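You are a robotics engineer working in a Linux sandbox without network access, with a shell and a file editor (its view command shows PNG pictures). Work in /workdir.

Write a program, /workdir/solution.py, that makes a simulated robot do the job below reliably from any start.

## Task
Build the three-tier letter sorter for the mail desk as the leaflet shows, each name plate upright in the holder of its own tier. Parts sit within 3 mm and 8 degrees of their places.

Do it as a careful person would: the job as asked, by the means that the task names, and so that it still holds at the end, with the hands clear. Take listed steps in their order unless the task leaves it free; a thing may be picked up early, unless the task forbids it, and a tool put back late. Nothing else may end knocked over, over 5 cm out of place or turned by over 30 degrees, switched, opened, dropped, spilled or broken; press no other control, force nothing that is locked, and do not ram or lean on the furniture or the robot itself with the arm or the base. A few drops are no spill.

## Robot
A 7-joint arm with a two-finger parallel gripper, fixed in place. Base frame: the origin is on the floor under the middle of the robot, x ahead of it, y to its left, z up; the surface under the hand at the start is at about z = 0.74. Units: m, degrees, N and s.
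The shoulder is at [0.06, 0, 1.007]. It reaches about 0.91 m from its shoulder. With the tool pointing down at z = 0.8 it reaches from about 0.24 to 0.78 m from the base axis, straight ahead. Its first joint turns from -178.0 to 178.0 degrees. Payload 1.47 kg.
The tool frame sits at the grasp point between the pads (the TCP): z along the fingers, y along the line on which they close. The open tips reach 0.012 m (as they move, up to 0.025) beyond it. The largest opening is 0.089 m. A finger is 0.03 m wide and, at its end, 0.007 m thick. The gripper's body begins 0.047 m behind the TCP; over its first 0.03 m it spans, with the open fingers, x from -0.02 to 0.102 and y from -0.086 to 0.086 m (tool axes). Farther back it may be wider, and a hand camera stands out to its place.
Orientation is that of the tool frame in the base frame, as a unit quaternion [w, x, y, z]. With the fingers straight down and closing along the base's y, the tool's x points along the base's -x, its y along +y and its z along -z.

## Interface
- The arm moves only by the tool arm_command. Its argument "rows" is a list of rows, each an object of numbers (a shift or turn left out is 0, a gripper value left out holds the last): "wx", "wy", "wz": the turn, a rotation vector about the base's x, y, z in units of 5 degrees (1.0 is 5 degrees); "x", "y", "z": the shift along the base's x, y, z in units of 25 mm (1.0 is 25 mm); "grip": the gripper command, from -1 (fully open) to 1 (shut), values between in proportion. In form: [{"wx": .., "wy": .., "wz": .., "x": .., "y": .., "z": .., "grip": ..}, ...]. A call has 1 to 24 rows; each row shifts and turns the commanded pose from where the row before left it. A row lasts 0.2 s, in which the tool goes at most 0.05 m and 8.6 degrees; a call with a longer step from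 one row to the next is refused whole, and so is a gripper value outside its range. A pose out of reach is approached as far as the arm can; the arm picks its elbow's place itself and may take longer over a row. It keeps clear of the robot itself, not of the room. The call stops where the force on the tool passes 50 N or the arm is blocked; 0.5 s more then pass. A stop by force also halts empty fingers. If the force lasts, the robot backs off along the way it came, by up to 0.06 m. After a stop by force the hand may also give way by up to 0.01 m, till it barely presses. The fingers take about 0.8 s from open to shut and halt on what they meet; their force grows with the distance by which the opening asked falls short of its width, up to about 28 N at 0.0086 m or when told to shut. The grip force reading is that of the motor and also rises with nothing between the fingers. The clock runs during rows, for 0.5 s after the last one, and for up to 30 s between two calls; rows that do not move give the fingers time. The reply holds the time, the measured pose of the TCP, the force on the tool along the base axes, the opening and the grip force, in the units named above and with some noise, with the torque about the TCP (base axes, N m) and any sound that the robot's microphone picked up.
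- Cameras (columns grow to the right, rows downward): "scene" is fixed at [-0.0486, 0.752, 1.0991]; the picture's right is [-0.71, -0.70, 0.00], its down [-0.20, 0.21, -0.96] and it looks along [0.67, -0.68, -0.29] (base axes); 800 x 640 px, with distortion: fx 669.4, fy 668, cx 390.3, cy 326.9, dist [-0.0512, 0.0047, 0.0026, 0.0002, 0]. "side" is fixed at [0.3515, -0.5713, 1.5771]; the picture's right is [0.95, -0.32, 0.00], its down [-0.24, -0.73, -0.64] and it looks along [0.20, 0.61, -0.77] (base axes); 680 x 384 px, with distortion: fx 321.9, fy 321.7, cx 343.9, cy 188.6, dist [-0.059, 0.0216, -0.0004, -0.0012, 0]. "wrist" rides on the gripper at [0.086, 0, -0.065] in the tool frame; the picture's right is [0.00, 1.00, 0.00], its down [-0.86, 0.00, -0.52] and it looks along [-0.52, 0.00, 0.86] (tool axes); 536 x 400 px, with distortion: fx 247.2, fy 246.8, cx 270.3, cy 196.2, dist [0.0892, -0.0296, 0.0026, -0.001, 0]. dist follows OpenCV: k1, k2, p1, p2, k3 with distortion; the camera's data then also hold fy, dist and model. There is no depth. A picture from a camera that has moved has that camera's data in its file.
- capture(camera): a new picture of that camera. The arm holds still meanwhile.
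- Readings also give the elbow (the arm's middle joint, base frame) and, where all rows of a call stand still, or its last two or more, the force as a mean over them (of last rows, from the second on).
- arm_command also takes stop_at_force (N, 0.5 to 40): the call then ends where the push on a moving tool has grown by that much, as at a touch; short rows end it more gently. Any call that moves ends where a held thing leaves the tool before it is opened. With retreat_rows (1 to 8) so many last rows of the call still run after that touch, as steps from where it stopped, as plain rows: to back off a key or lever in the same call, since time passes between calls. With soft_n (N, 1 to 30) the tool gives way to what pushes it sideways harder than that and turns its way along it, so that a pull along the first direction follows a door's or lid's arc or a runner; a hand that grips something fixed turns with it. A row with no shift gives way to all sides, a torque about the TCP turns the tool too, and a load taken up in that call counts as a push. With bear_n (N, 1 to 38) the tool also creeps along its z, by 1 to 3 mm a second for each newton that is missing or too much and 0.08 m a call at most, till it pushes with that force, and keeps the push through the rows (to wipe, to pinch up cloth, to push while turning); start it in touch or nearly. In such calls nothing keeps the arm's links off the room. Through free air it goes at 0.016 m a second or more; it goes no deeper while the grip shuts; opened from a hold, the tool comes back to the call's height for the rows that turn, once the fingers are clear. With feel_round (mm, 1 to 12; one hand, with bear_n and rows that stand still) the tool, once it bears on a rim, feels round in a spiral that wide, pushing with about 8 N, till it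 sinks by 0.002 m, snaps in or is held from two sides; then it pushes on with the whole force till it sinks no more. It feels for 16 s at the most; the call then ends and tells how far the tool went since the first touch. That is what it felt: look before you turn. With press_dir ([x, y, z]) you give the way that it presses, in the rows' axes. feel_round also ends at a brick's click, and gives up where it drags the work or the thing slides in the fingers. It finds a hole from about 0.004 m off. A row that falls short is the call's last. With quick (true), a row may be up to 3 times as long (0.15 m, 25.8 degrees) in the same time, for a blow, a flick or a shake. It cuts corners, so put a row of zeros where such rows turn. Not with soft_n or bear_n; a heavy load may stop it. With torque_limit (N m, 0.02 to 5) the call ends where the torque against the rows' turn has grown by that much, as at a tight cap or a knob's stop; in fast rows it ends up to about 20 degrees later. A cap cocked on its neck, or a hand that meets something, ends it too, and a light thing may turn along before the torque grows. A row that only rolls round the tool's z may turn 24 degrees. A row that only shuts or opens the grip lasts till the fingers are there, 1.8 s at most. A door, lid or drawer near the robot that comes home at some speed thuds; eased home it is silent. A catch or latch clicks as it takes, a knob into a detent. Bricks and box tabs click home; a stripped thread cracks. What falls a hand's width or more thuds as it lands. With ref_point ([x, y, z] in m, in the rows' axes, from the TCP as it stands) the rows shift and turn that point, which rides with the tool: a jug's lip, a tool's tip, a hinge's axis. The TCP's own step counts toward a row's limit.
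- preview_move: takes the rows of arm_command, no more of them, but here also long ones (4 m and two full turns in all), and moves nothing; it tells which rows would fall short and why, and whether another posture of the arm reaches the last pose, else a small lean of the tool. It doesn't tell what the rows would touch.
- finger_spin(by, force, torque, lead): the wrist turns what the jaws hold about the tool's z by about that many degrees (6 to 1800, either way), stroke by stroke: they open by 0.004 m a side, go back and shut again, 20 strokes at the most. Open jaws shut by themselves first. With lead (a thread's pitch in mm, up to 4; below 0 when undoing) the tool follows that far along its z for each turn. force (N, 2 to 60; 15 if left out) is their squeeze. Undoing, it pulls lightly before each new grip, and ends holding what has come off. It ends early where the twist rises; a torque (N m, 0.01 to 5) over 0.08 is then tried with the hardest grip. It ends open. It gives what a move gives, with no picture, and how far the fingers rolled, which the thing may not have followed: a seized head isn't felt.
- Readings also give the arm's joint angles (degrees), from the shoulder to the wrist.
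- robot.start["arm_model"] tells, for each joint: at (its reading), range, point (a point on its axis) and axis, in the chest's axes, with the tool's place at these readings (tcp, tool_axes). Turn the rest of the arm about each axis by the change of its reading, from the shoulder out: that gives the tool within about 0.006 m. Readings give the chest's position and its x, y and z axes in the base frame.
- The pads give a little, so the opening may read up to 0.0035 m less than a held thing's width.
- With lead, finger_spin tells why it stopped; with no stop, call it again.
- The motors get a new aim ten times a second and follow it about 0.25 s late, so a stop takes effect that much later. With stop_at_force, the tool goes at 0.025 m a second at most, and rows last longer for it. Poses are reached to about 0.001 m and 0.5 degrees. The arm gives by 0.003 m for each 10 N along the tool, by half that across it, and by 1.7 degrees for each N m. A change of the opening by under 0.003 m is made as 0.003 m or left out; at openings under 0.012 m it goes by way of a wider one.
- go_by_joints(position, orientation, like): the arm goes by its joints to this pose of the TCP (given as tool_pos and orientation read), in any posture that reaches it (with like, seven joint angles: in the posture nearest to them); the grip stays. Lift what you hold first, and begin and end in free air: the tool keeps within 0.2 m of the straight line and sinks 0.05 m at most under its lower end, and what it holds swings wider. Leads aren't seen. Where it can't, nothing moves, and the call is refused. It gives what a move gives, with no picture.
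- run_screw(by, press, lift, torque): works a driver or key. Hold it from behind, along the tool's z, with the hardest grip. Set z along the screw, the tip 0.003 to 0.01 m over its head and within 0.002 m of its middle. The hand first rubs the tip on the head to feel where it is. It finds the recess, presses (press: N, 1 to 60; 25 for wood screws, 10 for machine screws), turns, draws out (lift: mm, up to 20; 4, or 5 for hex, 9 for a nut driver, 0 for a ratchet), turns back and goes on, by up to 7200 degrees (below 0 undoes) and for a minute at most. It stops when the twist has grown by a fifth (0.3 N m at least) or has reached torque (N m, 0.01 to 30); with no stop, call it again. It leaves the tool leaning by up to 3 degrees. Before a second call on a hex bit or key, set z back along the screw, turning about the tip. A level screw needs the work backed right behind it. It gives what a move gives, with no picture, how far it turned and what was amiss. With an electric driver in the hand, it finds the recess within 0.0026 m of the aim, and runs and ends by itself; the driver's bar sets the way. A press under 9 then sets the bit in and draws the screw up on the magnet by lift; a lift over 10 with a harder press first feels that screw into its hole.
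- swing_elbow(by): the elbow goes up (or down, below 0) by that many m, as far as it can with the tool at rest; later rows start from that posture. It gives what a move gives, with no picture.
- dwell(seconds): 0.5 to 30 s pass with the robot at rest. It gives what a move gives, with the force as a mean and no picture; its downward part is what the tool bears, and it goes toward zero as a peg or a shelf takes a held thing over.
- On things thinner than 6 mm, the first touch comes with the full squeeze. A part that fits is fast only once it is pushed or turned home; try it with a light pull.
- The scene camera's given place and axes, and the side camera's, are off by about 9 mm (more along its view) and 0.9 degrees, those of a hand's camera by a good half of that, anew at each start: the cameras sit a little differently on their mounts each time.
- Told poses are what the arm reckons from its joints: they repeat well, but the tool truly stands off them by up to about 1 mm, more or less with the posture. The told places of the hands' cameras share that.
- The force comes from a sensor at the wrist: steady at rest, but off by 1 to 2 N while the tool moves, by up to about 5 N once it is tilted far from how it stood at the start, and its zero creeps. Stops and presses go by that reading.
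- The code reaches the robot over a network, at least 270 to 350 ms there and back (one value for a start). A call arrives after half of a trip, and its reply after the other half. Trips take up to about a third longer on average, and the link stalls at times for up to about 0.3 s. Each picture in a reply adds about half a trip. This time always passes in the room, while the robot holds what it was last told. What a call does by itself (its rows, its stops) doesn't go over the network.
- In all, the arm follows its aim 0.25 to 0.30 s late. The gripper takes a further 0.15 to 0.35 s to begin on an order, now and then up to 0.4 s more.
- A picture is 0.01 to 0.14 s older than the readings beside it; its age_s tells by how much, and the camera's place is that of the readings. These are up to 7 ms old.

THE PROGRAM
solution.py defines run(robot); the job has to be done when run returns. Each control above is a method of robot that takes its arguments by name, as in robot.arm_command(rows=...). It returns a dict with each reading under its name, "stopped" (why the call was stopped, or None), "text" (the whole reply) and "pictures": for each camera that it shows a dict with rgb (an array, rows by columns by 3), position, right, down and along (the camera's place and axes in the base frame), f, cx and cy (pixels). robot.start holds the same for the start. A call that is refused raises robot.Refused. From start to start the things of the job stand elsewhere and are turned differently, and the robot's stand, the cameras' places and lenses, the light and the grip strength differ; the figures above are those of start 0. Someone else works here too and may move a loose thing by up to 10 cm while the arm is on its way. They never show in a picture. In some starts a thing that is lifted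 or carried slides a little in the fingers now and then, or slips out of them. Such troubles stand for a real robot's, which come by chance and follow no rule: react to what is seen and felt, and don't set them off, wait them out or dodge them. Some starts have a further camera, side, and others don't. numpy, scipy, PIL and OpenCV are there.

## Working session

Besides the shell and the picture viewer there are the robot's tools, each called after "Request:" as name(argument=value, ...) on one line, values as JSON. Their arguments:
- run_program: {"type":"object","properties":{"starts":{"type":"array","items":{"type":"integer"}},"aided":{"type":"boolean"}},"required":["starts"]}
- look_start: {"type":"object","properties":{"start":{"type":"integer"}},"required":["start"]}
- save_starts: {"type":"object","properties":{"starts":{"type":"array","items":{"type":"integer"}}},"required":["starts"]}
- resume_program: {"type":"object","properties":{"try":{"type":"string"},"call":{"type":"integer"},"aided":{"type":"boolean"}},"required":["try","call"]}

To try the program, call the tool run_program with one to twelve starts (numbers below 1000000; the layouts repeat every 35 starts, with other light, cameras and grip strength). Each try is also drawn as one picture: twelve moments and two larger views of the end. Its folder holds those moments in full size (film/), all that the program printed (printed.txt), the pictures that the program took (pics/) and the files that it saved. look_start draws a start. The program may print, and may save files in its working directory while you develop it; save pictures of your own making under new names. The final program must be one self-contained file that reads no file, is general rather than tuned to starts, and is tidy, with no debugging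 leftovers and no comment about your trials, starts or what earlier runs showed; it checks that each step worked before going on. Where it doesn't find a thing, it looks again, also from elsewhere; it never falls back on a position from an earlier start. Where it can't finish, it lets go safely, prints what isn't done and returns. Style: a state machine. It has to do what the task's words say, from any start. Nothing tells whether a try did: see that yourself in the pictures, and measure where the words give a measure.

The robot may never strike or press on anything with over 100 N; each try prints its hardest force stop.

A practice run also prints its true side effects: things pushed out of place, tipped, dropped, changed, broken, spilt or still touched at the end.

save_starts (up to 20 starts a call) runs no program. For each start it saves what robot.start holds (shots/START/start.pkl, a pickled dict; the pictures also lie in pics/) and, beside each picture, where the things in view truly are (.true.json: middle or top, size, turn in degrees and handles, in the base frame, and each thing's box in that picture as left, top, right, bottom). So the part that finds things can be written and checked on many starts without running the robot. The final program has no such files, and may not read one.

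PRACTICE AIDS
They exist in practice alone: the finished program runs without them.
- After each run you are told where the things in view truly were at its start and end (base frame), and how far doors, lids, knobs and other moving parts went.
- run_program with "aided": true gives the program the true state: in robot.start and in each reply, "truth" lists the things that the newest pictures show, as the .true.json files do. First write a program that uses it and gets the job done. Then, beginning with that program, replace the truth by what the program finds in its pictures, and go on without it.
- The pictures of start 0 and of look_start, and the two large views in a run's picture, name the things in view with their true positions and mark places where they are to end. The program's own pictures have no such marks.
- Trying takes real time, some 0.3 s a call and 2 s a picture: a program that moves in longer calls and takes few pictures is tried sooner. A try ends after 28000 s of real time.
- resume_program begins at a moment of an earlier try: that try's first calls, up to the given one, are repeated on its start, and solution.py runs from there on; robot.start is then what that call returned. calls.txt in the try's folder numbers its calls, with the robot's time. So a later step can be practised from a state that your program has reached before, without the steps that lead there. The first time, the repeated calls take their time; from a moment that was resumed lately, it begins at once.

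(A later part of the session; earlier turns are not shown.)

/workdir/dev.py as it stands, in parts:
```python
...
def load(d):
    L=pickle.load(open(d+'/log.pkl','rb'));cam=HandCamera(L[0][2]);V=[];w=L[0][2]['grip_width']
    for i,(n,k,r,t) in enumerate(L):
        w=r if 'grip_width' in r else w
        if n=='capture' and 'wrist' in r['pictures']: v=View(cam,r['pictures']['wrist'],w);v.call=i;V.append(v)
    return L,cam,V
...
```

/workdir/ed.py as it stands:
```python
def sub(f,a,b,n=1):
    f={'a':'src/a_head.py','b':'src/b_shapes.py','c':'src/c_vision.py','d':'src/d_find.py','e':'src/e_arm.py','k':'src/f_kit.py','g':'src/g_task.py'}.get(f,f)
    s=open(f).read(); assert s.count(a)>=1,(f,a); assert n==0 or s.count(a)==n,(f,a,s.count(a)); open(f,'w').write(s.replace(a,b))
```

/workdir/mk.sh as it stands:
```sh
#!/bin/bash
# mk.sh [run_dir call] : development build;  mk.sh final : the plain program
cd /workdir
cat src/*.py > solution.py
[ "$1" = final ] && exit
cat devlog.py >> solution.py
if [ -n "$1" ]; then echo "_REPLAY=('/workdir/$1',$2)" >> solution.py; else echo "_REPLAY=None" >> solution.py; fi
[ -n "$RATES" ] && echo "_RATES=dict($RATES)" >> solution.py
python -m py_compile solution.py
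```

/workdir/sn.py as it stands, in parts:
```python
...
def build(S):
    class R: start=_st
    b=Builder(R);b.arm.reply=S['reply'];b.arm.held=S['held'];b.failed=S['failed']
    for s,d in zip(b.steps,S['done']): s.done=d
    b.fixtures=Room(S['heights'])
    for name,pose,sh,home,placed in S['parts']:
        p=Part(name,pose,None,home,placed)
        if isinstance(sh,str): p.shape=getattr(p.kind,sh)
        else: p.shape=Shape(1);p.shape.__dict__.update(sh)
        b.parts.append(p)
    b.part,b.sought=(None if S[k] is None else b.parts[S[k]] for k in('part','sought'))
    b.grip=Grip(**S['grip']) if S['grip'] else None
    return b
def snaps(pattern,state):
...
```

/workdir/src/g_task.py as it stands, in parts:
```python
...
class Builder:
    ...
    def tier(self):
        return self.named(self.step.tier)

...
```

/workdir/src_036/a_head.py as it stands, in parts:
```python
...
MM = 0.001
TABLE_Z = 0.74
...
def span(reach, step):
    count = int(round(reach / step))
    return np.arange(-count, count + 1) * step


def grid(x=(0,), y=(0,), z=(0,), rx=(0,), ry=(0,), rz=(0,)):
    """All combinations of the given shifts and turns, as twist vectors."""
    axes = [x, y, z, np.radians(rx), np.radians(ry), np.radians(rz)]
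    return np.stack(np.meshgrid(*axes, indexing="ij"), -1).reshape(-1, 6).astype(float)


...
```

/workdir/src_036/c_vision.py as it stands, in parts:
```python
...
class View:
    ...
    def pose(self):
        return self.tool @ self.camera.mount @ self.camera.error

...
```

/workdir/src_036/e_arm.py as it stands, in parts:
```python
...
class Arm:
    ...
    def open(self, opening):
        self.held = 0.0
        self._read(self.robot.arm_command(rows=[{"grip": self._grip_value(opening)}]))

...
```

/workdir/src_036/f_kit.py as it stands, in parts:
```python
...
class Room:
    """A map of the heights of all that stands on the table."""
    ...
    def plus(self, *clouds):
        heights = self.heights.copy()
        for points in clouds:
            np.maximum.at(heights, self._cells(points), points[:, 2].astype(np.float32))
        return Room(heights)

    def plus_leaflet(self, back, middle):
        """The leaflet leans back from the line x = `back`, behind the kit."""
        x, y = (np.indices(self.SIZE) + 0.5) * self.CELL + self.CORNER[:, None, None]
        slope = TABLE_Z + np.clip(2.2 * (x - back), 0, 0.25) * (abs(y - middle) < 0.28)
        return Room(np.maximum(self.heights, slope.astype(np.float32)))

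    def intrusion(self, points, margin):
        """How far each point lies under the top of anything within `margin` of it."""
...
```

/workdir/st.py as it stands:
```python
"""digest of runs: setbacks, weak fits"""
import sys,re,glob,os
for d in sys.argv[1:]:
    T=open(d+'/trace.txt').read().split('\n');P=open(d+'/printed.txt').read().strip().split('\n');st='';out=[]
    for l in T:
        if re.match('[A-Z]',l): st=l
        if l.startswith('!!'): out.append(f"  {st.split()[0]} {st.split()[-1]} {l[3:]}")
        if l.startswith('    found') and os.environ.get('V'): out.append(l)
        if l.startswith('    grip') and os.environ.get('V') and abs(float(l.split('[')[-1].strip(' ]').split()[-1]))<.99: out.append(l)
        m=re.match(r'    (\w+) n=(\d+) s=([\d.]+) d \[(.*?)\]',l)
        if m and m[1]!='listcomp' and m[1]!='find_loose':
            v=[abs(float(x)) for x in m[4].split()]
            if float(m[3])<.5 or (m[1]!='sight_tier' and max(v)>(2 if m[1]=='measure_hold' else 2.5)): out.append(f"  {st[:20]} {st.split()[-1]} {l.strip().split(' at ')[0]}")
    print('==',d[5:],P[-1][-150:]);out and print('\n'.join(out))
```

Request:
run_program(starts=[179,180,181,182,185,187,188,189], aided=true)

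```text
start 179: the program ran to its end; ended at 769 s after 296 calls; force stops 0; side effects: none; picture: runs/040_start179/film.png
truly, at the start (base frame, m): black letter tier middle [0.502, 0.004, 0.76], turned -90.0 degrees; blue letter tier middle [0.477, 0.264, 0.768], turned -90.0 degrees; tier riser middle [0.405, 0.438, 0.786], turned -90.0 degrees; tier riser middle [0.46, 0.438, 0.786], turned -90.0 degrees; tier riser middle [0.515, 0.438, 0.786], turned -90.0 degrees; tier riser middle [0.57, 0.438, 0.786], turned -90.0 degrees; carrying hoop middle [0.308, 0.26, 0.781], turned 0.0 degrees; red name plate middle [0.308, 0.428, 0.763], turned -90.0 degrees; yellow name plate middle [0.353, 0.428, 0.763], turned -90.0 degrees; white letter tier middle [0.463, -0.253, 0.768], turned 179.0 degrees; tier riser middle [0.415, -0.412, 0.786], turned -86.0 degrees; tier riser middle [0.47, -0.408, 0.786], turned -86.0 degrees; tier riser middle [0.524, -0.404, 0.786], turned -86.0 degrees; tier riser middle [0.579, -0.4, 0.786], turned -86.0 degrees; carrying hoop middle [0.305, -0.241, 0.781], turned 4.0 degrees; green name plate middle [0.334, -0.407, 0.763], turned -86.0 degrees
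truly, at the end (base frame, m): black letter tier middle [0.502, 0.004, 0.76], turned -90.0 degrees; blue letter tier middle [0.503, 0.004, 0.84], turned -90.0 degrees; tier riser middle [0.592, 0.099, 0.8], turned -60.0 degrees; tier riser middle [0.593, -0.089, 0.8], turned 180.0 degrees; tier riser middle [0.422, 0.098, 0.8], turned -119.0 degrees; tier riser middle [0.423, -0.09, 0.8], turned -120.0 degrees; carrying hoop middle [0.51, -0.09, 0.955], turned -90.0 degrees; red name plate middle [0.382, 0.004, 0.759], turned -89.0 degrees; yellow name plate middle [0.383, 0.003, 0.839], turned -90.0 degrees; white letter tier middle [0.504, 0.004, 0.92], turned -89.0 degrees; tier riser middle [0.593, 0.099, 0.88], turned -86.0 degrees; tier riser middle [0.594, -0.089, 0.88], turned 4.0 degrees; tier riser middle [0.423, 0.098, 0.88], turned 5.0 degrees; tier riser middle [0.424, -0.09, 0.88], turned 26.0 degrees; carrying hoop middle [0.508, 0.098, 0.955], turned 91.0 degrees; green name plate middle [0.384, 0.003, 0.919], turned 90.0 degrees
Setback: the riser has slipped out of the fingers.
Setback: the riser has to be taken afresh.
The letter sorter is built.

start 180: the program ran to its end; ended at 754 s after 301 calls; force stops 0; side effects: none; picture: runs/040_start180/film.png
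truly, at the start (base frame, m): black letter tier middle [0.5, 0.009, 0.76], turned -93.0 degrees; blue letter tier middle [0.477, 0.264, 0.768], turned -90.0 degrees; tier riser middle [0.405, 0.438, 0.786], turned -90.0 degrees; tier riser middle [0.46, 0.438, 0.786], turned -90.0 degrees; tier riser middle [0.515, 0.438, 0.786], turned -90.0 degrees; tier riser middle [0.57, 0.438, 0.786], turned -90.0 degrees; carrying hoop middle [0.308, 0.26, 0.781], turned 0.0 degrees; red name plate middle [0.308, 0.428, 0.763], turned -90.0 degrees; yellow name plate middle [0.353, 0.428, 0.763], turned -90.0 degrees; white letter tier middle [0.48, -0.228, 0.768], turned -90.0 degrees; tier riser middle [0.408, -0.402, 0.786], turned -90.0 degrees; tier riser middle [0.463, -0.402, 0.786], turned -90.0 degrees; tier riser middle [0.518, -0.402, 0.786], turned -90.0 degrees; tier riser middle [0.573, -0.402, 0.786], turned -90.0 degrees; carrying hoop middle [0.311, -0.225, 0.781], turned 0.0 degrees; green name plate middle [0.328, -0.392, 0.763], turned -90.0 degrees
truly, at the end (base frame, m): black letter tier middle [0.5, 0.009, 0.76], turned -93.0 degrees; blue letter tier middle [0.501, 0.009, 0.84], turned -93.0 degrees; tier riser middle [0.596, 0.098, 0.8], turned -64.0 degrees; tier riser middle [0.586, -0.09, 0.8], turned -153.0 degrees; tier riser middle [0.426, 0.107, 0.8], turned -93.0 degrees; tier riser middle [0.416, -0.08, 0.8], turned -122.0 degrees; carrying hoop middle [0.503, -0.085, 0.955], turned -93.0 degrees; red name plate middle [0.381, 0.016, 0.759], turned -93.0 degrees; yellow name plate middle [0.381, 0.015, 0.839], turned -93.0 degrees; white letter tier middle [0.502, 0.009, 0.92], turned -93.0 degrees; tier riser middle [0.597, 0.098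, 0.88], turned 141.0 degrees; tier riser middle [0.587, -0.09, 0.88], turned -63.0 degrees; tier riser middle [0.427, 0.107, 0.88], turned -33.0 degrees; tier riser middle [0.417, -0.081, 0.88], turned -63.0 degrees; carrying hoop middle [0.512, 0.103, 0.955], turned 87.0 degrees; green name plate middle [0.383, 0.016, 0.919], turned 87.0 degrees
Setback: the riser has slipped out of the fingers.
Setback: the green plate has slipped out of the fingers.
The letter sorter is built.

start 181: the program ran to its end; ended at 1093 s after 402 calls; force stops 0; side effects: none; picture: runs/040_start181/film.png
truly, at the start (base frame, m): black letter tier middle [0.47, 0.12, 0.76], turned -90.0 degrees; blue letter tier middle [0.484, 0.345, 0.768], turned 93.0 degrees; tier riser middle [0.405, 0.538, 0.786], turned -90.0 degrees; tier riser middle [0.46, 0.538, 0.786], turned -90.0 degrees; tier riser middle [0.515, 0.538, 0.786], turned -90.0 degrees; tier riser middle [0.57, 0.538, 0.786], turned -90.0 degrees; carrying hoop middle [0.308, 0.36, 0.781], turned 0.0 degrees; red name plate middle [0.308, 0.528, 0.763], turned -90.0 degrees; yellow name plate middle [0.353, 0.528, 0.763], turned -90.0 degrees; white letter tier middle [0.477, -0.125, 0.768], turned -89.0 degrees; tier riser middle [0.408, -0.3, 0.786], turned -89.0 degrees; tier riser middle [0.463, -0.299, 0.786], turned -89.0 degrees; tier riser middle [0.518, -0.298, 0.786], turned -89.0 degrees; tier riser middle [0.573, -0.297, 0.786], turned -89.0 degrees; carrying hoop middle [0.308, -0.124, 0.781], turned 1.0 degrees; green name plate middle [0.327, -0.292, 0.763], turned -89.0 degrees
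truly, at the end (base frame, m): black letter tier middle [0.47, 0.12, 0.76], turned -90.0 degrees; blue letter tier middle [0.471, 0.12, 0.84], turned -90.0 degrees; tier riser middle [0.56, 0.214, 0.8], turned -90.0 degrees; tier riser middle [0.561, 0.026, 0.8], turned -90.0 degrees; tier riser middle [0.39, 0.214, 0.8], turned -31.0 degrees; tier riser middle [0.391, 0.026, 0.8], turned -89.0 degrees; carrying hoop middle [0.476, 0.025, 0.955], turned 90.0 degrees; red name plate middle [0.35, 0.12, 0.759], turned 90.0 degrees; yellow name plate middle [0.351, 0.12, 0.839], turned -90.0 degrees; white letter tier middle [0.471, 0.119, 0.92], turned -90.0 degrees; tier riser middle [0.561, 0.214, 0.88], turned -28.0 degrees; tier riser middle [0.562, 0.026, 0.88], turned -59.0 degrees; tier riser middle [0.391, 0.213, 0.88], turned -29.0 degrees; tier riser middle [0.392, 0.025, 0.88], turned -59.0 degrees; carrying hoop middle [0.476, 0.213, 0.955], turned 91.0 degrees; green name plate middle [0.351, 0.119, 0.919], turned 90.0 degrees
Setback: the red plate has slipped out of the fingers.
Setback: the fingers did not get hold of the red plate.
Setback: the fingers did not get hold of the red plate.
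Setback: the red plate lay too close to something to be gripped.
Setback: the red plate has to be taken afresh.
Setback: the red plate has to be taken afresh.
Setback: the hoop has slipped out of the fingers.
Setback: the hoop has to be taken afresh.
The letter sorter is built.

start 182: the program ran to its end; ended at 1075 s after 379 calls; force stops 0; side effects: none; picture: runs/040_start182/film.png
truly, at the start (base frame, m): black letter tier middle [0.483, 0.075, 0.76], turned -88.0 degrees; blue letter tier middle [0.527, 0.314, 0.768], turned -90.0 degrees; tier riser middle [0.455, 0.488, 0.786], turned -90.0 degrees; tier riser middle [0.51, 0.488, 0.786], turned -90.0 degrees; tier riser middle [0.565, 0.488, 0.786], turned -90.0 degrees; tier riser middle [0.62, 0.488, 0.786], turned -90.0 degrees; carrying hoop middle [0.358, 0.31, 0.781], turned 0.0 degrees; red name plate middle [0.358, 0.478, 0.763], turned -90.0 degrees; yellow name plate middle [0.403, 0.478, 0.763], turned -90.0 degrees; white letter tier middle [0.529, -0.17, 0.768], turned -93.0 degrees; tier riser middle [0.448, -0.341, 0.786], turned -93.0 degrees; tier riser middle [0.503, -0.343, 0.786], turned -93.0 degrees; tier riser middle [0.558, -0.346, 0.786], turned -93.0 degrees; tier riser middle [0.613, -0.349, 0.786], turned -93.0 degrees; carrying hoop middle [0.36, -0.158, 0.781], turned -3.0 degrees; green name plate middle [0.369, -0.327, 0.763], turned -93.0 degrees
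truly, at the end (base frame, m): black letter tier middle [0.482, 0.074, 0.76], turned -88.0 degrees; blue letter tier middle [0.483, 0.075, 0.84], turned -88.0 degrees; tier riser middle [0.57, 0.172, 0.8], turned 147.0 degrees; tier riser middle [0.575, -0.016, 0.8], turned -120.0 degrees; tier riser middle [0.4, 0.166, 0.8], turned -62.0 degrees; tier riser middle [0.405, -0.022, 0.8], turned -178.0 degrees; carrying hoop middle [0.492, -0.019, 0.955], turned -89.0 degrees; red name plate middle [0.363, 0.071, 0.759], turned -88.0 degrees; yellow name plate middle [0.363, 0.07, 0.839], turned -88.0 degrees; white letter tier middle [0.483, 0.075, 0.92], turned -88.0 degrees; tier riser middle [0.57, 0.171, 0.88], turned -31.0 degrees; tier riser middle [0.576, -0.016, 0.88], turned -54.0 degrees; tier riser middle [0.4, 0.166, 0.88], turned -32.0 degrees; tier riser middle [0.406, -0.021, 0.88], turned -54.0 degrees; carrying hoop middle [0.486, 0.169, 0.955], turned 92.0 degrees; green name plate middle [0.362, 0.07, 0.919], turned 92.0 degrees
Setback: the riser has slipped out of the fingers.
Setback: the riser has to be taken afresh.
Setback: the yellow plate has slipped out of the fingers.
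Setback: the white tier has slipped out of the fingers.
Setback: the hoop has slipped out of the fingers.
Setback: the hoop has to be taken afresh.
Setback: the hoop has slipped out of the fingers.
The letter sorter is built.

start 185: the program ran to its end; ended at 849 s after 331 calls; force stops 0; side effects: none; picture: runs/040_start185/film.png
truly, at the start (base frame, m): black letter tier middle [0.444, -0.022, 0.76], turned -91.0 degrees; blue letter tier middle [0.477, 0.214, 0.768], turned -90.0 degrees; tier riser middle [0.405, 0.388, 0.786], turned -90.0 degrees; tier riser middle [0.46, 0.388, 0.786], turned -90.0 degrees; tier riser middle [0.515, 0.388, 0.786], turned -90.0 degrees; tier riser middle [0.57, 0.388, 0.786], turned -90.0 degrees; carrying hoop middle [0.308, 0.21, 0.781], turned 0.0 degrees; red name plate middle [0.308, 0.378, 0.763], turned -90.0 degrees; yellow name plate middle [0.353, 0.378, 0.763], turned -90.0 degrees; white letter tier middle [0.478, -0.267, 0.768], turned -89.0 degrees; tier riser middle [0.409, -0.442, 0.786], turned -89.0 degrees; tier riser middle [0.464, -0.441, 0.786], turned -89.0 degrees; tier riser middle [0.519, -0.441, 0.786], turned -89.0 degrees; tier riser middle [0.574, -0.44, 0.786], turned -89.0 degrees; carrying hoop middle [0.309, -0.266, 0.781], turned 1.0 degrees; green name plate middle [0.328, -0.434, 0.763], turned -89.0 degrees
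truly, at the end (base frame, m): black letter tier middle [0.444, -0.022, 0.76], turned -91.0 degrees; blue letter tier middle [0.445, -0.022, 0.84], turned -91.0 degrees; tier riser middle [0.536, 0.07, 0.8], turned -169.0 degrees; tier riser middle [0.533, -0.118, 0.8], turned -121.0 degrees; tier riser middle [0.366, 0.073, 0.8], turned -122.0 degrees; carrying hoop middle [0.452, 0.072, 0.955], turned -91.0 degrees; red name plate middle [0.324, -0.02, 0.759], turned 89.0 degrees; yellow name plate middle [0.325, -0.02, 0.839], turned 89.0 degrees; white letter tier middle [0.445, -0.022, 0.92], turned -91.0 degrees; tier riser middle [0.536, 0.07, 0.88], turned -60.0 degrees; tier riser middle [0.534, -0.118, 0.88], turned -60.0 degrees; tier riser middle [0.366, 0.073, 0.88], turned -60.0 degrees; tier riser middle [0.363, -0.115, 0.88], turned -90.0 degrees; carrying hoop middle [0.449, -0.116, 0.955], turned 89.0 degrees; green name plate middle [0.325, -0.02, 0.919], turned -91.0 degrees
Setback: the riser has slipped out of the fingers.
Setback: the hoop has slipped out of the fingers.
Setback: the hoop has to be taken afresh.
The letter sorter is built.

start 187: the program ran to its end; ended at 1291 s after 459 calls; force stops 0; side effects: none; picture: runs/040_start187/film.png
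truly, at the start (base frame, m): black letter tier middle [0.482, 0.015, 0.76], turned -92.0 degrees; blue letter tier middle [0.477, 0.264, 0.768], turned -90.0 degrees; tier riser middle [0.405, 0.438, 0.786], turned -90.0 degrees; tier riser middle [0.46, 0.438, 0.786], turned -90.0 degrees; tier riser middle [0.515, 0.438, 0.786], turned -90.0 degrees; tier riser middle [0.57, 0.438, 0.786], turned -90.0 degrees; carrying hoop middle [0.308, 0.26, 0.781], turned 0.0 degrees; red name plate middle [0.308, 0.428, 0.763], turned -90.0 degrees; yellow name plate middle [0.353, 0.428, 0.763], turned -90.0 degrees; white letter tier middle [0.481, -0.23, 0.768], turned -92.0 degrees; tier riser middle [0.403, -0.401, 0.786], turned -92.0 degrees; tier riser middle [0.458, -0.403, 0.786], turned -92.0 degrees; tier riser middle [0.513, -0.405, 0.786], turned -92.0 degrees; tier riser middle [0.568, -0.407, 0.786], turned -92.0 degrees; carrying hoop middle [0.313, -0.22, 0.781], turned -2.0 degrees; green name plate middle [0.324, -0.388, 0.763], turned -92.0 degrees
truly, at the end (base frame, m): black letter tier middle [0.483, 0.015, 0.76], turned -92.0 degrees; blue letter tier middle [0.483, 0.016, 0.84], turned -92.0 degrees; tier riser middle [0.577, 0.105, 0.8], turned -59.0 degrees; tier riser middle [0.569, -0.083, 0.8], turned -152.0 degrees; tier riser middle [0.407, 0.113, 0.8], turned -91.0 degrees; tier riser middle [0.399, -0.075, 0.8], turned -125.0 degrees; carrying hoop middle [0.486, -0.079, 0.955], turned -93.0 degrees; red name plate middle [0.363, 0.02, 0.759], turned 88.0 degrees; yellow name plate middle [0.363, 0.021, 0.839], turned -93.0 degrees; white letter tier middle [0.484, 0.016, 0.92], turned -93.0 degrees; tier riser middle [0.578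, 0.106, 0.88], turned -59.0 degrees; tier riser middle [0.57, -0.082, 0.88], turned -59.0 degrees; tier riser middle [0.408, 0.113, 0.88], turned -32.0 degrees; tier riser middle [0.4, -0.075, 0.88], turned -59.0 degrees; carrying hoop middle [0.494, 0.109, 0.955], turned 87.0 degrees; green name plate middle [0.364, 0.02, 0.919], turned -93.0 degrees
Setback: the red plate has slipped out of the fingers.
Setback: the red plate has to be taken afresh.
Setback: the red plate has to be taken afresh.
Setback: the red plate has slipped out of the fingers.
Setback: the fingers did not get hold of the red plate.
Setback: the red plate has to be taken afresh.
Setback: the blue tier has slipped out of the fingers.
Setback: the white tier has slipped out of the fingers.
Setback: the green plate has slipped out of the fingers.
Setback: the green plate has slipped out of the fingers.
Setback: the green plate has to be taken afresh.
Setback: the green plate has to be taken afresh.
The letter sorter is built.

start 188: the program ran to its end; ended at 1802 s after 547 calls; force stops 0; side effects: none; picture: runs/040_start188/film.png
truly, at the start (base frame, m): black letter tier middle [0.351, 0.177, 0.76], turned 93.0 degrees; blue letter tier middle [0.427, 0.414, 0.768], turned -90.0 degrees; tier riser middle [0.355, 0.588, 0.786], turned -90.0 degrees; tier riser middle [0.41, 0.588, 0.786], turned -90.0 degrees; tier riser middle [0.465, 0.588, 0.786], turned -90.0 degrees; tier riser middle [0.52, 0.588, 0.786], turned -90.0 degrees; carrying hoop middle [0.258, 0.41, 0.781], turned 0.0 degrees; red name plate middle [0.258, 0.578, 0.763], turned -90.0 degrees; yellow name plate middle [0.303, 0.578, 0.763], turned -90.0 degrees; white letter tier middle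 [0.405, -0.074, 0.768], turned 2.0 degrees; tier riser middle [0.355, -0.248, 0.786], turned -90.0 degrees; tier riser middle [0.41, -0.248, 0.786], turned -90.0 degrees; tier riser middle [0.465, -0.248, 0.786], turned -90.0 degrees; tier riser middle [0.52, -0.248, 0.786], turned -90.0 degrees; carrying hoop middle [0.258, -0.07, 0.781], turned 0.0 degrees; green name plate middle [0.275, -0.238, 0.763], turned -90.0 degrees
truly, at the end (base frame, m): black letter tier middle [0.352, 0.178, 0.76], turned 93.0 degrees; blue letter tier middle [0.353, 0.178, 0.84], turned 93.0 degrees; tier riser middle [0.268, 0.079, 0.8], turned -87.0 degrees; tier riser middle [0.257, 0.267, 0.8], turned -27.0 degrees; tier riser middle [0.437, 0.089, 0.8], turned -147.0 degrees; tier riser middle [0.427, 0.277, 0.8], turned 132.0 degrees; carrying hoop middle [0.258, 0.41, 0.781], turned 0.0 degrees; red name plate middle [0.472, 0.185, 0.759], turned -87.0 degrees; yellow name plate middle [0.473, 0.185, 0.839], turned -87.0 degrees; white letter tier middle [0.405, -0.074, 0.768], turned 2.0 degrees; tier riser middle [0.269, 0.079, 0.88], turned -26.0 degrees; tier riser middle [0.257, 0.267, 0.88], turned 3.0 degrees; tier riser middle [0.438, 0.089, 0.88], turned -57.0 degrees; tier riser middle [0.601, 0.152, 0.748], turned -167.0 degrees; carrying hoop middle [0.258, -0.07, 0.781], turned 0.0 degrees; green name plate middle [0.275, -0.238, 0.763], turned -90.0 degrees
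Setback: the riser has slipped out of the fingers.
Setback: the riser has to be taken afresh.
Setback: the riser has to be taken afresh.
Setback: the riser has slipped out of the fingers.
Setback: the riser was not found again.
Setback: no riser is known.
Setback: the riser is not where it was.
Setback: the riser was not found again.
Setback: no riser is known.
Stopped: no riser was found. Not done: riser onto the blue tier; white tier onto the blue tier; green plate onto the white tier; hoop onto the white tier; hoop onto the white tier.

start 189: the program ran to its end; ended at 1368 s after 465 calls; force stops 0; side effects: none; picture: runs/040_start189/film.png
truly, at the start (base frame, m): black letter tier middle [0.439, 0.061, 0.76], turned -92.0 degrees; blue letter tier middle [0.427, 0.314, 0.768], turned -90.0 degrees; tier riser middle [0.355, 0.488, 0.786], turned -90.0 degrees; tier riser middle [0.41, 0.488, 0.786], turned -90.0 degrees; tier riser middle [0.465, 0.488, 0.786], turned -90.0 degrees; tier riser middle [0.52, 0.488, 0.786], turned -90.0 degrees; carrying hoop middle [0.258, 0.31, 0.781], turned 0.0 degrees; red name plate middle [0.258, 0.478, 0.763], turned -90.0 degrees; yellow name plate middle [0.303, 0.478, 0.763], turned -90.0 degrees; white letter tier middle [0.424, -0.178, 0.768], turned -87.0 degrees; tier riser middle [0.36, -0.355, 0.786], turned -87.0 degrees; tier riser middle [0.415, -0.353, 0.786], turned -87.0 degrees; tier riser middle [0.47, -0.35, 0.786], turned -87.0 degrees; tier riser middle [0.525, -0.348, 0.786], turned -87.0 degrees; carrying hoop middle [0.255, -0.182, 0.781], turned 3.0 degrees; green name plate middle [0.28, -0.349, 0.763], turned -87.0 degrees
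truly, at the end (base frame, m): black letter tier middle [0.441, 0.061, 0.76], turned -92.0 degrees; blue letter tier middle [0.442, 0.061, 0.84], turned -92.0 degrees; tier riser middle [0.535, 0.151, 0.8], turned -63.0 degrees; tier riser middle [0.528, -0.037, 0.8], turned 132.0 degrees; tier riser middle [0.365, 0.158, 0.8], turned -92.0 degrees; tier riser middle [0.358, -0.03, 0.8], turned -152.0 degrees; carrying hoop middle [0.445, -0.034, 0.955], turned -92.0 degrees; red name plate middle [0.321, 0.065, 0.759], turned -92.0 degrees; yellow name plate middle [0.322, 0.065, 0.839], turned -92.0 degrees; white letter tier middle [0.443, 0.06, 0.92], turned -92.0 degrees; tier riser middle [0.536, 0.151, 0.88], turned -29.0 degrees; tier riser middle [0.529, -0.036, 0.88], turned -59.0 degrees; tier riser middle [0.366, 0.158, 0.88], turned -29.0 degrees; tier riser middle [0.359, -0.03, 0.88], turned -59.0 degrees; carrying hoop middle [0.451, 0.154, 0.955], turned 88.0 degrees; green name plate middle [0.323, 0.065, 0.919], turned 88.0 degrees
Setback: the red plate has slipped out of the fingers.
Setback: the fingers did not get hold of the red plate.
Setback: the fingers did not get hold of the red plate.
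Setback: the fingers did not get hold of the red plate.
Setback: the red plate lay too close to something to be gripped.
Setback: the red plate lay too close to something to be gripped.
Setback: the fingers did not get hold of the red plate.
Setback: the red plate lay too close to something to be gripped.
Setback: the red plate has to be taken afresh.
Setback: the riser has slipped out of the fingers.
Setback: the hoop has slipped out of the fingers.
Setback: the hoop has to be taken afresh.
The letter sorter is built.
```

```bash
cd /workdir; V=1 python st.py runs/040_start188 | cut -c1-150; awk '/slipped/{n++} n>=2' runs/040_start188/trace.txt | grep -v "capture\|arm_c" | cut -c1-150 | head -70; cat t25.py
```

```text
== 040_start188 ot done: riser onto the blue tier; white tier onto the blue tier; green plate onto the white tier; hoop onto the white tier; hoop onto
  LOST 115] the riser has slipped out of the fingers
    found ('[433.4 415.7 759.6]', '[0.8 0.7 0. ]', -140)
    grip riser ready False w 0.015 cost 104 105 lean 0 part [433.4 415.7 759.5] [ 0.8  0.7 -0. ]
  SET_DOWN 130] the riser has to be taken afresh
    found ('[344.5 206.6 755.1]', '[ 0. -1.  0.]', -89)
    grip riser ready False w 0.015 cost 104 105 lean 0 part [344.5 206.6 755.1] [ 0. -1.  0.]
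  SET_DOWN 151] the riser has to be taken afresh
    found ('[376.4 175.8 754.8]', '[-1.  0.  0.]', -72)
    grip riser ready True w 0.015 cost 0 2 lean 52 part [376.4 175.8 751.8] [-1.  0.  0.]
  LOST 268] the riser has slipped out of the fingers
    found None
    found None
    found None
    found None
    found None
    found None
    found None
    found None
    found None
    found None
    found None
    found None
    found None
    found None
  SEARCH 270] the riser was not found again
  CHOOSE 372] no riser is known
  INSPECT riser onto t 403] refit n=103 s=0.25 d [ 0.1  0.   0.1 -0.   0.  -0. ]
  INSPECT 403] the riser is not where it was
    found None
    found None
    found None
    found None
    found None
    found None
    found None
    found None
    found None
    found None
    found None
    found None
    found None
    found None
  SEARCH 406] the riser was not found again
  CHOOSE 513] no riser is known
!! the riser has slipped out of the fingers
SEARCH riser onto the blue tier [after call 270]
    follow_stack n=1650 s=0.75 d [ 0.3  0.1  0.1  0.  -0.1  0.2] at [347.  177.4 820.4] -176.6
    found None
    follow_stack n=1917 s=0.73 d [-0.3 -0.4 -0.3  0.  -0.1 -0.1] at [347.3 177.9 820.1] -176.7
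    found None
    found None
    follow_stack n=1337 s=0.72 d [ 0.1  0.4  0.3  0.  -0.1  0.1] at [347.2 177.5 820.4] -176.6
    found None
  #302 go_by 0 t 894.0 [ 390.2  221.9 1129.9] F [0.7, -0.2, 0.7] w 88.9 j3 1.0 
    follow_stack n=1653 s=0.73 d [ 0.   0.1 -0.1  0.  -0.1 -0. ] at [347.2 177.4 820.3] -176.6
    found None
    follow_stack n=1722 s=0.74 d [-0.1 -0.5 -0.   0.1 -0.1 -0. ] at [347.2 177.9 820.3] -176.7
    found None
    found None
  #322 go_by 0 t 977.2 [ 495.6   -6.8 1130.2] F [0.5, 0.0, 0.8] w 88.9 j3 -2.6 
    found None
    found None
    found None
    found None
    found None
    found None
  #366 go_by 0 t 1158.5 [ 529.2 -103.5 1129.9] F [0.8, -0.2, 0.7] w 88.9 j3 -10.2 
    found None
!! the riser was not found again
CHOOSE riser onto the blue tier [after call 372]
!! no riser is known
TAKE_STOCK riser onto the blue tier [after call 372]
  #380 go_by 0 t 1206.5 [ 329.3  397.3 1130.4] F [0.4, -0.3, 0.3] w 88.9 j3 4.0 
  #391 go_by 0 t 1239.3 [ 327.2  398.7 1130. ] F [0.6, -0.1, 0.8] w 88.9 j3 20.6 
  #401 go_by 0 t 1268.7 [ 339.6  390.4 1129.9] F [0.8, -0.2, 0.6] w 88.9 j3 -2.6 
CHOOSE riser onto the blue tier [after call 403]
INSPECT riser onto the blue tier [after call 403]
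    refit n=103 s=0.25 d [ 0.1  0.   0.1 -0.   0.  -0. ] at [ 404.5 -191.9  786. ] -0.0
!! the riser is not where it was
SEARCH riser onto the blue tier [after call 406]
  #408 go_by 0 t 1288.3 [ 394.5 -200.8 1129.9] F [0.3, 0.5, 0.4] w 35.3 j3 1.3 
    find_loose n=247 s=0.32 d [-0.  -0.2  1.3  1.5  2.9 -0. ] at [ 404.3 -192.1  787.1] -0.0
    found None
  #416 go_by 0 t 1318.9 [ 395.7 -252.4 1130.1] F [0.9, -0.4, 0.5] w 88.9 j3 -2.8 
    find_loose n=246 s=0.31 d [-0.7 -0.1 -0.2  0.3 -0.5  0. ] at [ 403.7 -192.   785.7] 0.0
    found None
    found None
  #434 go_by 0 t 1381.6 [ 477.4  -90.5 1130.2] F [0.9, -0.2, 0.6] w 88.9 j3 2.4 
    found None
    found None
  #447 go_by 0 t 1436.2 [ 279.  -204.8 1129.8] F [0.7, 0.6, 0.5] w 88.9 j3 0.9 
    found None
  #455 go_by 0 t 1467.4 [ 332.6 -302.1 1129.2] F [1.2, -0.2, 0.1] w 88.9 j3 -3.4 
    found None
    found None
    found None
    found None
    found None
  #491 go_by 0 t 1614.1 [ 187.7 -271.2 1129.3] F [0.6, -0.2, 0.1] w 88.9 j3 1.9 
    found None
  #502 go_by 0 t 1654.4 [ 291.7 -411.1 1129.7] F [0.9, -0.7, 0.0] w 88.9 j3 9.3 
    found None
    found None
!! the riser was not found again
CHOOSE riser onto the blue tier [after call 513]
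!! no riser is known
TAKE_STOCK riser onto the blue tier [after call 513]
  #515 go_by 0 t 1708.0 [ 394.2 -102.2 1130.2] F [1.0, -0.1, 0.2] w 88.9 j3 -0.7 
  #523 go_by 0 t 1730.9 [ 329.1  397.8 1130.1] F [1.4, -0.2, 0.2] w 88.9 j3 23.7 
  #534 go_by 0 t 1764.0 [ 327.4  398.9 1130.4] F [1.3, -0.1, 0.0] w 88.9 j3 4.1 
  #544 go_by 0 t 1793.4 [ 339.9  390.5 1130. ] F [1.2, -0.4, -0.2] w 88.9 j3 18.5 
GIVE_UP riser onto the blue tier [after call 546]
"""present finder on stored searches, with extra measures"""
from fp import *
import time
for d in sys.argv[1:]:
  d,*sel=d.split(':');dd=glob.glob('runs/'+d+'*')[0]
  for i,(ns,V,part,centre,scatter,room,others,seats,r,T) in enumerate(searches(dd)):
    key=part.name.split();C=[t for t in T if all(k in t['name'] for k in key)]
    C=[t for t in C if not any(o.kind is part.kind and np.linalg.norm(o.pose[:2,3]-t['centre'][:2])<.005 for o in others)]
    mid=(part.kind.shape.hull.max(0)+part.kind.shape.hull.min(0))/2
    if part.kind is RISERS: C=[t for t in C if not(t['tilt']<2 and min(abs(t['centre'][2]-z) for z in (.8,.88))<.0025 and not any(np.linalg.norm(s[:3,3]-t['centre'])<.01 for s in seats))]
    near=min([np.linalg.norm((t['centre']-centre)[:2]) for t in C]+[9])
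    if sel and not eval(sel[0]): continue
    if r is None and near>.1: continue
    room=room.plus_boards(V);p=G['_find_loose'](V,part,centre,scatter,room,others,seats)
    def err(p):
        if p is None: return '-'
        if not C: return 'FALSE'
        t=min(C,key=lambda t:np.linalg.norm(apply(p,mid)-t['centre']));return f"{np.linalg.norm(apply(p,mid)-t['centre'])*1e3:.0f}mm"
    def extra(p):
        if p is None: return ''
        hull=apply(p,part.kind.shape.hull);s=f'hover {-room.intrusion(hull,4*MM).max()*1e3:.0f} sunk {(room.ground(hull)-hull[:,2]).max()*1e3:.0f}'
        if part.kind is PLATES:
            sides=[grid(x=span(.024,.012),z=(k*.022,))[:,:3] for k in(1,-1)]+[grid(x=(k*.037,),z=span(.01,.005))[:,:3] for k in (1,-1)]
            s+=f' tint {tint_at(V,part.colour,apply(p,part.kind.face)[None]).mean():.2f} halo '+' '.join(f'{tint_at(V,part.colour,apply(p,q)[None]).mean():.2f}' for q in sides)
        return s
    print(d,i,part.name,f'dist {near*1e3:.0f} old',err(r),'new',err(p),extra(p),flush=True)
```

View /workdir/runs/040_start188/film.png

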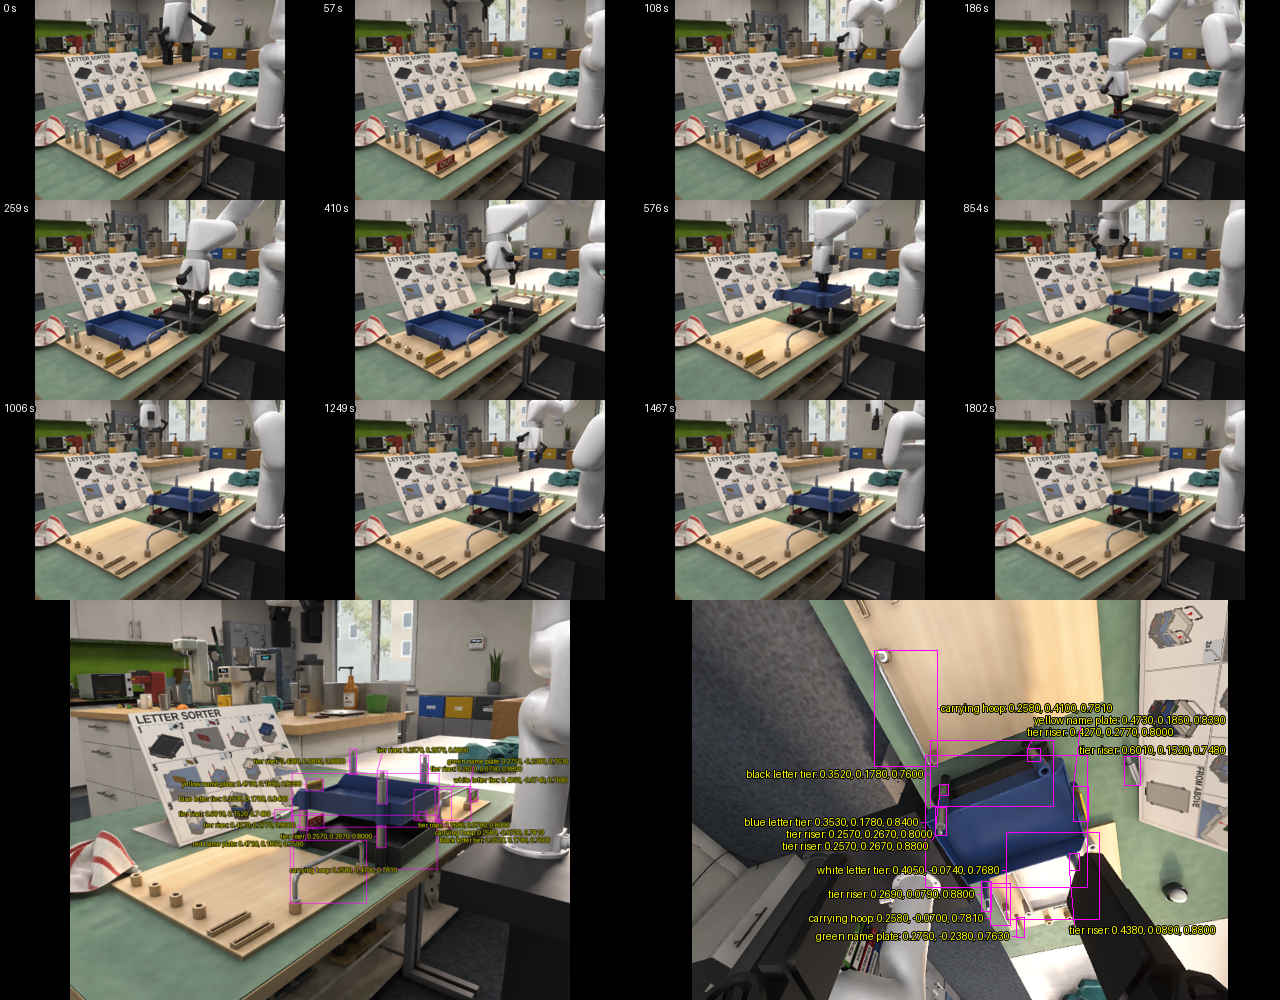

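```bash
cd /workdir && cat fp.py mksnap.sh snap.py fromsnap.py; grep -n "fixtures" src/*.py devlog.py
```

```text
"""scores of true and false finds"""
from dr import *
G=find_loose.__globals__
def part_of(t):
    n,pose,home,placed,s=t;k=KINDS[n.split()[-1]]
    if isinstance(s,dict): sh=Shape(4);sh.__dict__.update(s)
    else: sh=getattr(k,s)
    return Part(n,pose,sh,home,placed)
def searches(d):
    L=pickle.load(open(d+'/log.pkl','rb'));cam=HandCamera(L[0][2])
    for ns,err,part,centre,scatter,h,others,seats,r in pickle.load(open(d+'/searches.pkl','rb')):
        cam.error=err;V=[View(cam,L[n][2]['pictures']['wrist'],L[n-1][2]) for n in ns]
        yield ns,V,part_of(part),centre,scatter,Room(h),[part_of(o) for o in others],seats,r,[t for n in ns for t in L[n][2].get('truth',[])]
def cands(V,part,centre,scatter,room,others):
    kind=part.kind;known=[(o.shape,o.pose) for o in others];screens=[(o.shape,o.pose) for o in others if o.kind is TIERS];out=[]
    E=[widen(v.strange_edges(known),1.2) for v in V]
    for pose in [x.pose for x in likely_poses(V,part,centre,scatter,room,known)]:
        r=fit(V,kind.shape if lean_of(pose)<25 else kind.fallen,pose,spread(3,3,3,5,5,5),screens)
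        if r.count>100 and has_colour(V,part,r.pose):
            hull=np.vstack([o.hull for o in others if len(o.hull)])
            near=np.linalg.norm(apply(r.pose,kind.face)[:,None]-hull,axis=2).min(1)
            per=[fit([v],kind.shape if lean_of(pose)<25 else kind.fallen,r.pose,spread(.01,.01,.01,.01,.01,.01),screens,reaches=(1.1,)).support for v in V]
            out.append((r.support,r.count,agreement(V,E,part,pose[None],room)[0],near.min()*1e3,min(per),r.pose))
    return sorted(out,key=lambda o:-o[0])
def fmt(o): return f"s{o[0]:.2f} n{o[1]} a{o[2]:.2f} near{o[3]:.0f} worst{o[4]:.2f}"
if __name__=='__main__':
  if sys.argv[1]=='true':
    for tag,name,P,V,parts,t in samples():
        if name!='riser': continue
        C=cands(V,Part(name,P,RISER,P),P[:3,3],.08,Room().plus(*(p.hull for p in parts)),parts)
        print(tag,*[('T ' if np.linalg.norm(o[5][:3,3]-t['centre'])<.006 else 'F ')+fmt(o) for o in C[:1]])
  else:
    for d in sys.argv[1:]:
      for ns,V,part,centre,scatter,room,others,seats,r,T in searches(d):
        C=cands(V,Part('riser',shift(*centre[:2],.786),RISER,None),centre,.08,room,others)
        if C and C[0][0]>.4: print(ns[0],fmt(C[0]),(C[0][5][:3,3]*1e3).round(),min((round(np.linalg.norm(C[0][5][:3,3]-t['centre'])*1e3),t['name']) for t in T))
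#!/bin/bash
cd /workdir; ./mk.sh; cat fromsnap.py >> solution.py; echo "_SNAP='/workdir/snaps/$1_$2.pkl'" >> solution.py; [ -n "$3" ] && echo "_ONE=False" >> solution.py; python -m py_compile solution.py
"""snap.py SRC RUN...: replays with that code and saves snaps.pkl"""
import io,contextlib,sys,glob,pickle,os,numpy as np,cv2
exec(''.join(open(f).read() for f in sorted(glob.glob(f'/workdir/{sys.argv[1]}/*.py')))+open('/workdir/devlog.py').read())
for d in sys.argv[2:]:
    d='runs/'+d;L=pickle.load(open(d+'/log.pkl','rb'));_SNAPS.clear();_FITS=type('X',(),{'append':lambda s,x:0})()
    _ROBOT[0]=r=_Logged(None,L,len(L)-1);f0=_find_loose
    if os.path.exists(d+'/searches.pkl'):
        R=[s[-1] for s in pickle.load(open(d+'/searches.pkl','rb'))]
        _find_loose=lambda *a:R.pop(0) if R else f0(*a)
    try:
        with contextlib.redirect_stdout(io.StringIO()): _run(r)
    except (StopIteration,AssertionError) as e: print('ends',repr(e))
    _find_loose=f0;pickle.dump(_SNAPS,open(d+'/snaps.pkl','wb'));print(d,len(_SNAPS),flush=True)

def _restore(robot, file):
    S = _pk.load(open(file, 'rb'))
    class _R: start = S['start']
    b = Builder(_R); b.arm.robot = robot; b.arm.reply = robot.start; b.arm.held = S['held']; b.arm.camera.error = S['error']
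    for s, d in zip(b.steps, S['done']): s.done = d
    b.fixtures = Room(S['heights'])
    for name, pose, sh, home, placed in S['parts']:
        p = Part(name, pose, None, home, placed)
        if isinstance(sh, str): p.shape = getattr(p.kind, sh)
        else: p.shape = Shape(1); p.shape.__dict__.update(sh)
        b.parts.append(p)
    b.part, b.sought = (None if S[k] is None else b.parts[S[k]] for k in ('part', 'sought'))
    b.grip = Grip(**S['grip']) if S['grip'] else None
    return b, S['state']
def _run(robot):
    b, first = _restore(robot, _SNAP)
    b.survey = lambda: State[first.upper()]
    b.run()
_to = Builder.tick_off
def _to2(self):
    _to(self); return State.DONE if _ONE else State.CHOOSE
Builder.tick_off = _to2
_ONE = True
src/g_task.py:57:        self.fixtures = Room()
src/g_task.py:119:        return self.fixtures.plus(*(part.hull for part in self.parts if part not in hidden))
src/g_task.py:294:                self.fixtures = Room().plus_leaflet(max(tier.pose[0, 3] for tier in self.parts) + 0.145,
src/g_task.py:315:        self.fixtures = self.fixtures.plus(*(board_points(hoop.home, Y * (hoop.home - base.home)[1, 3])
src/g_task.py:394:            self.fixtures = self.fixtures.plus(part.hull[part.hull[:, 2] < BOARD_Z + 18.5 * MM])
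src/g_task.py:521:            room = self.fixtures.plus(*(other.hull for other in others))
devlog.py:81:    _SNAPS.append(_gz.compress(_pk.dumps(dict(call=len(_ROBOT[0].log) - 1, state=state, reply={k: v for k, v in b.arm.reply.items() if k != 'pictures'}, held=b.arm.held, error=b.arm.camera.error, done=[s.done for s in b.steps], heights=b.fixtures.heights, failed=list(b.failed),
```

```bash
cd /workdir && grep -n "def board_points" -B2 -A14 src/b_shapes.py; grep -n "^def grid" -A10 src/a_head.py; grep -n "^def span" -A5 src/a_head.py; python -c "import numpy;print(numpy.__version__)"; sed -n 83,100p devlog.py; ls runs/040_start188
```

```text
219-
220-
221:def board_points(hoop, outward):
222-    """Points all over a board of the kit, which reaches back and `outward` from the hoop that stands in it."""
223-    along, across = (axis * np.sign(axis @ way) for axis, way in zip(hoop[:3, :2].T, (outward, X)))
224-    places = grid(np.arange(-105, 205, 1.4), np.arange(-20, 304, 1.4))[:, :2] * MM
225-    return places @ np.array([along, across]) * (1, 1, 0) + (*hoop[:2, 3], BOARD_Z)
226-
227-
228-def plate_shape(exposed_from=-15):
229-    """Origin in the middle, x along the lettering and z up it."""
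230-    shape = Shape(step=4)
231-    for a in (1, -1):
232-        for z in (15, -15) if exposed_from == -15 else (15,):
233-            shape.line((-30, 1.5 * a, z), (30, 1.5 * a, z))
234-            shape.line((30 * a, -0.9, z), (30 * a, 0.9, z), 0.45)
235-        for b in (1, -1):
130:def grid(x=(0,), y=(0,), z=(0,), rx=(0,), ry=(0,), rz=(0,)):
131-    """All combinations of the given shifts and turns, as twist vectors."""
132-    axes = [x, y, z, np.radians(rx), np.radians(ry), np.radians(rz)]
133-    return np.stack(np.meshgrid(*axes, indexing="ij"), -1).reshape(-1, 6).astype(float)
134-
135-
136-def spread(x, y, z, rx, ry, rz):
137-    """Expected errors of a pose, given in millimetres and degrees."""
138-    return np.r_[np.array([x, y, z]) * MM, np.radians([rx, ry, rz])]
139-
140-
125:def span(reach, step):
126-    count = int(round(reach / step))
127-    return np.arange(-count, count + 1) * step
128-
129-
130-def grid(x=(0,), y=(0,), z=(0,), rx=(0,), ry=(0,), rz=(0,)):
2.3.5
def _snap_state(name):
    f = getattr(Builder, name)
    def g(b):
        if b.setbacks: _snapshot(b, name)
        return f(b)
    setattr(Builder, name, g)
for _s in ('inspect', 'grasp', 'search', 'set_down'): _snap_state(_s)
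calls.txt
film
film.png
log.pkl
pics
printed.txt
snaps.pkl
solution.py
trace.txt
```

```bash
cd /workdir && python - <<'E'
from ed import sub
sub('k','''    def plus_leaflet(self, back, middle):
        """The leaflet leans back from the line x = `back`, behind the kit."""
        x, y = (np.indices(self.SIZE) + 0.5) * self.CELL + self.CORNER[:, None, None]
        slope = TABLE_Z + np.clip(2.2 * (x - back), 0, 0.25) * (abs(y - middle) < 0.28)
        return Room(np.maximum(self.heights, slope.astype(np.float32)))

''','')
sub('b','''def plate_shape(exposed_from=-15):''','''def leaflet_points(foot, middle):
    """Points all over the leaflet, which leans back from the line x = `foot` or from a little behind it."""
    x, y = grid(np.arange(0, 0.25, 1.9 * MM), span(0.28, 1.9 * MM))[:, :2].T
    return np.c_[foot + x, middle + y, TABLE_Z + np.minimum(2.2 * x, 0.25)]


def plate_shape(exposed_from=-15):''')
sub('g','''        self.fixtures = Room()
''','''        self.fixtures = Room()
        self.leaflet = np.empty((0, 3))     # where it may stand at the nearest
''')
sub('g','''self.fixtures.plus(*(part.hull for part in self.parts if part not in hidden))''','''self.fixtures.plus(self.leaflet, *(part.hull for part in self.parts if part not in hidden))''')
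sub('g','''                self.fixtures = Room().plus_leaflet(max(tier.pose[0, 3] for tier in self.parts) + 0.145,
                                                    best["black tier"][1, 3])
''','''                self.leaflet = leaflet_points(max(tier.pose[0, 3] for tier in self.parts) + 0.145,
                                              best["black tier"][1, 3])
''')
s=open('devlog.py').read().replace("heights=b.fixtures.heights,","heights=b.fixtures.heights, foot=(b.leaflet[:, 0].min(), b.leaflet[:, 1].mean()),");open('devlog.py','w').write(s)
s=open('fromsnap.py').read().replace("b.fixtures = Room(S['heights'])","b.fixtures = Room(S['heights']); b.leaflet = leaflet_points(*S['foot']); b.setbacks = 1");open('fromsnap.py','w').write(s)
s=open('sn.py').read().replace("b.fixtures=Room(S['heights'])","b.fixtures=Room(S['heights'])\n    if 'foot' in S: b.leaflet=leaflet_points(*S['foot'])");open('sn.py','w').write(s)
open('getsnap.py','w').write('''"""getsnap.py RUN CALL: writes snaps/RUN_CALL.pkl"""
import gzip,pickle,sys,numpy as np
d,c=sys.argv[1],int(sys.argv[2])
S=next(S for z in pickle.load(open(f'runs/{d}/snaps.pkl','rb')) if (S:=pickle.loads(gzip.decompress(z)))['call']==c)
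S['start']=pickle.load(open(f'runs/{d}/log.pkl','rb'))[0][2]
if 'foot' not in S:
    h=S['heights'];i,j=np.nonzero(h[-1:]>.9);mid=-.75+.002*(j.mean()+.5);k=np.nonzero(h[:,int(j.mean())]>.98)[0].min();foot=.002*(k+.5)-(h[k,int(j.mean())]-.74)/2.2
    h[int(foot/.002):,j.min():j.max()+1]=.74;S['foot']=(foot,mid)
print(S['state'],S['foot']);pickle.dump(S,open(f'snaps/{d}_{c}.pkl','wb'))
''')
E
python getsnap.py 040_start188 270 && ./mksnap.sh 040_start188 270 && sed -n 268,272p runs/040_start188/calls.txt | cut -c1-120
```

```text
search (np.float64(0.5793611078858376), np.float64(0.17800000000000005))
268 762.6 s arm_command
269 764.3 s arm_command
270 766.1 s arm_command
271 772.0 s arm_command
272 772.4 s capture
```

Request:
resume_program(try="040_start188", call=270, aided=true)

```text
start 188: the program crashed; ended at 766 s after 0 calls; force stops 0; side effects: none; picture: runs/041_start188/film.png
truly, at the start (base frame, m): black letter tier middle [0.351, 0.177, 0.76], turned 93.0 degrees; blue letter tier middle [0.427, 0.414, 0.768], turned -90.0 degrees; tier riser middle [0.355, 0.588, 0.786], turned -90.0 degrees; tier riser middle [0.41, 0.588, 0.786], turned -90.0 degrees; tier riser middle [0.465, 0.588, 0.786], turned -90.0 degrees; tier riser middle [0.52, 0.588, 0.786], turned -90.0 degrees; carrying hoop middle [0.258, 0.41, 0.781], turned 0.0 degrees; red name plate middle [0.258, 0.578, 0.763], turned -90.0 degrees; yellow name plate middle [0.303, 0.578, 0.763], turned -90.0 degrees; white letter tier middle [0.405, -0.074, 0.768], turned 2.0 degrees; tier riser middle [0.355, -0.248, 0.786], turned -90.0 degrees; tier riser middle [0.41, -0.248, 0.786], turned -90.0 degrees; tier riser middle [0.465, -0.248, 0.786], turned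 -90.0 degrees; tier riser middle [0.52, -0.248, 0.786], turned -90.0 degrees; carrying hoop middle [0.258, -0.07, 0.781], turned 0.0 degrees; green name plate middle [0.275, -0.238, 0.763], turned -90.0 degrees
truly, at the end (base frame, m): black letter tier middle [0.352, 0.178, 0.76], turned 93.0 degrees; blue letter tier middle [0.353, 0.178, 0.84], turned 93.0 degrees; tier riser middle [0.268, 0.079, 0.8], turned -87.0 degrees; tier riser middle [0.257, 0.267, 0.8], turned -27.0 degrees; tier riser middle [0.437, 0.089, 0.8], turned -147.0 degrees; tier riser middle [0.427, 0.277, 0.8], turned 132.0 degrees; carrying hoop middle [0.258, 0.41, 0.781], turned 0.0 degrees; red name plate middle [0.472, 0.185, 0.759], turned -87.0 degrees; yellow name plate middle [0.473, 0.185, 0.839], turned -87.0 degrees; white letter tier middle [0.405, -0.074, 0.768], turned 2.0 degrees; tier riser middle [0.269, 0.079, 0.88], turned -26.0 degrees; tier riser middle [0.257, 0.267, 0.88], turned 3.0 degrees; tier riser middle [0.438, 0.089, 0.88], turned -57.0 degrees; tier riser middle [0.601, 0.152, 0.748], turned -167.0 degrees; carrying hoop middle [0.258, -0.07, 0.781], turned 0.0 degrees; green name plate middle [0.275, -0.238, 0.763], turned -90.0 degrees
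Traceback (most recent call last):
  File "solution.py", line 2102, in run
    _RNG[0] = np.random.default_rng(int(r.start['pictures']['wrist']['rgb'].astype(int).sum()))
                                        ~~~~~~~~~~~~~~~~~~~^^^^^^^^^
KeyError: 'wrist'
```

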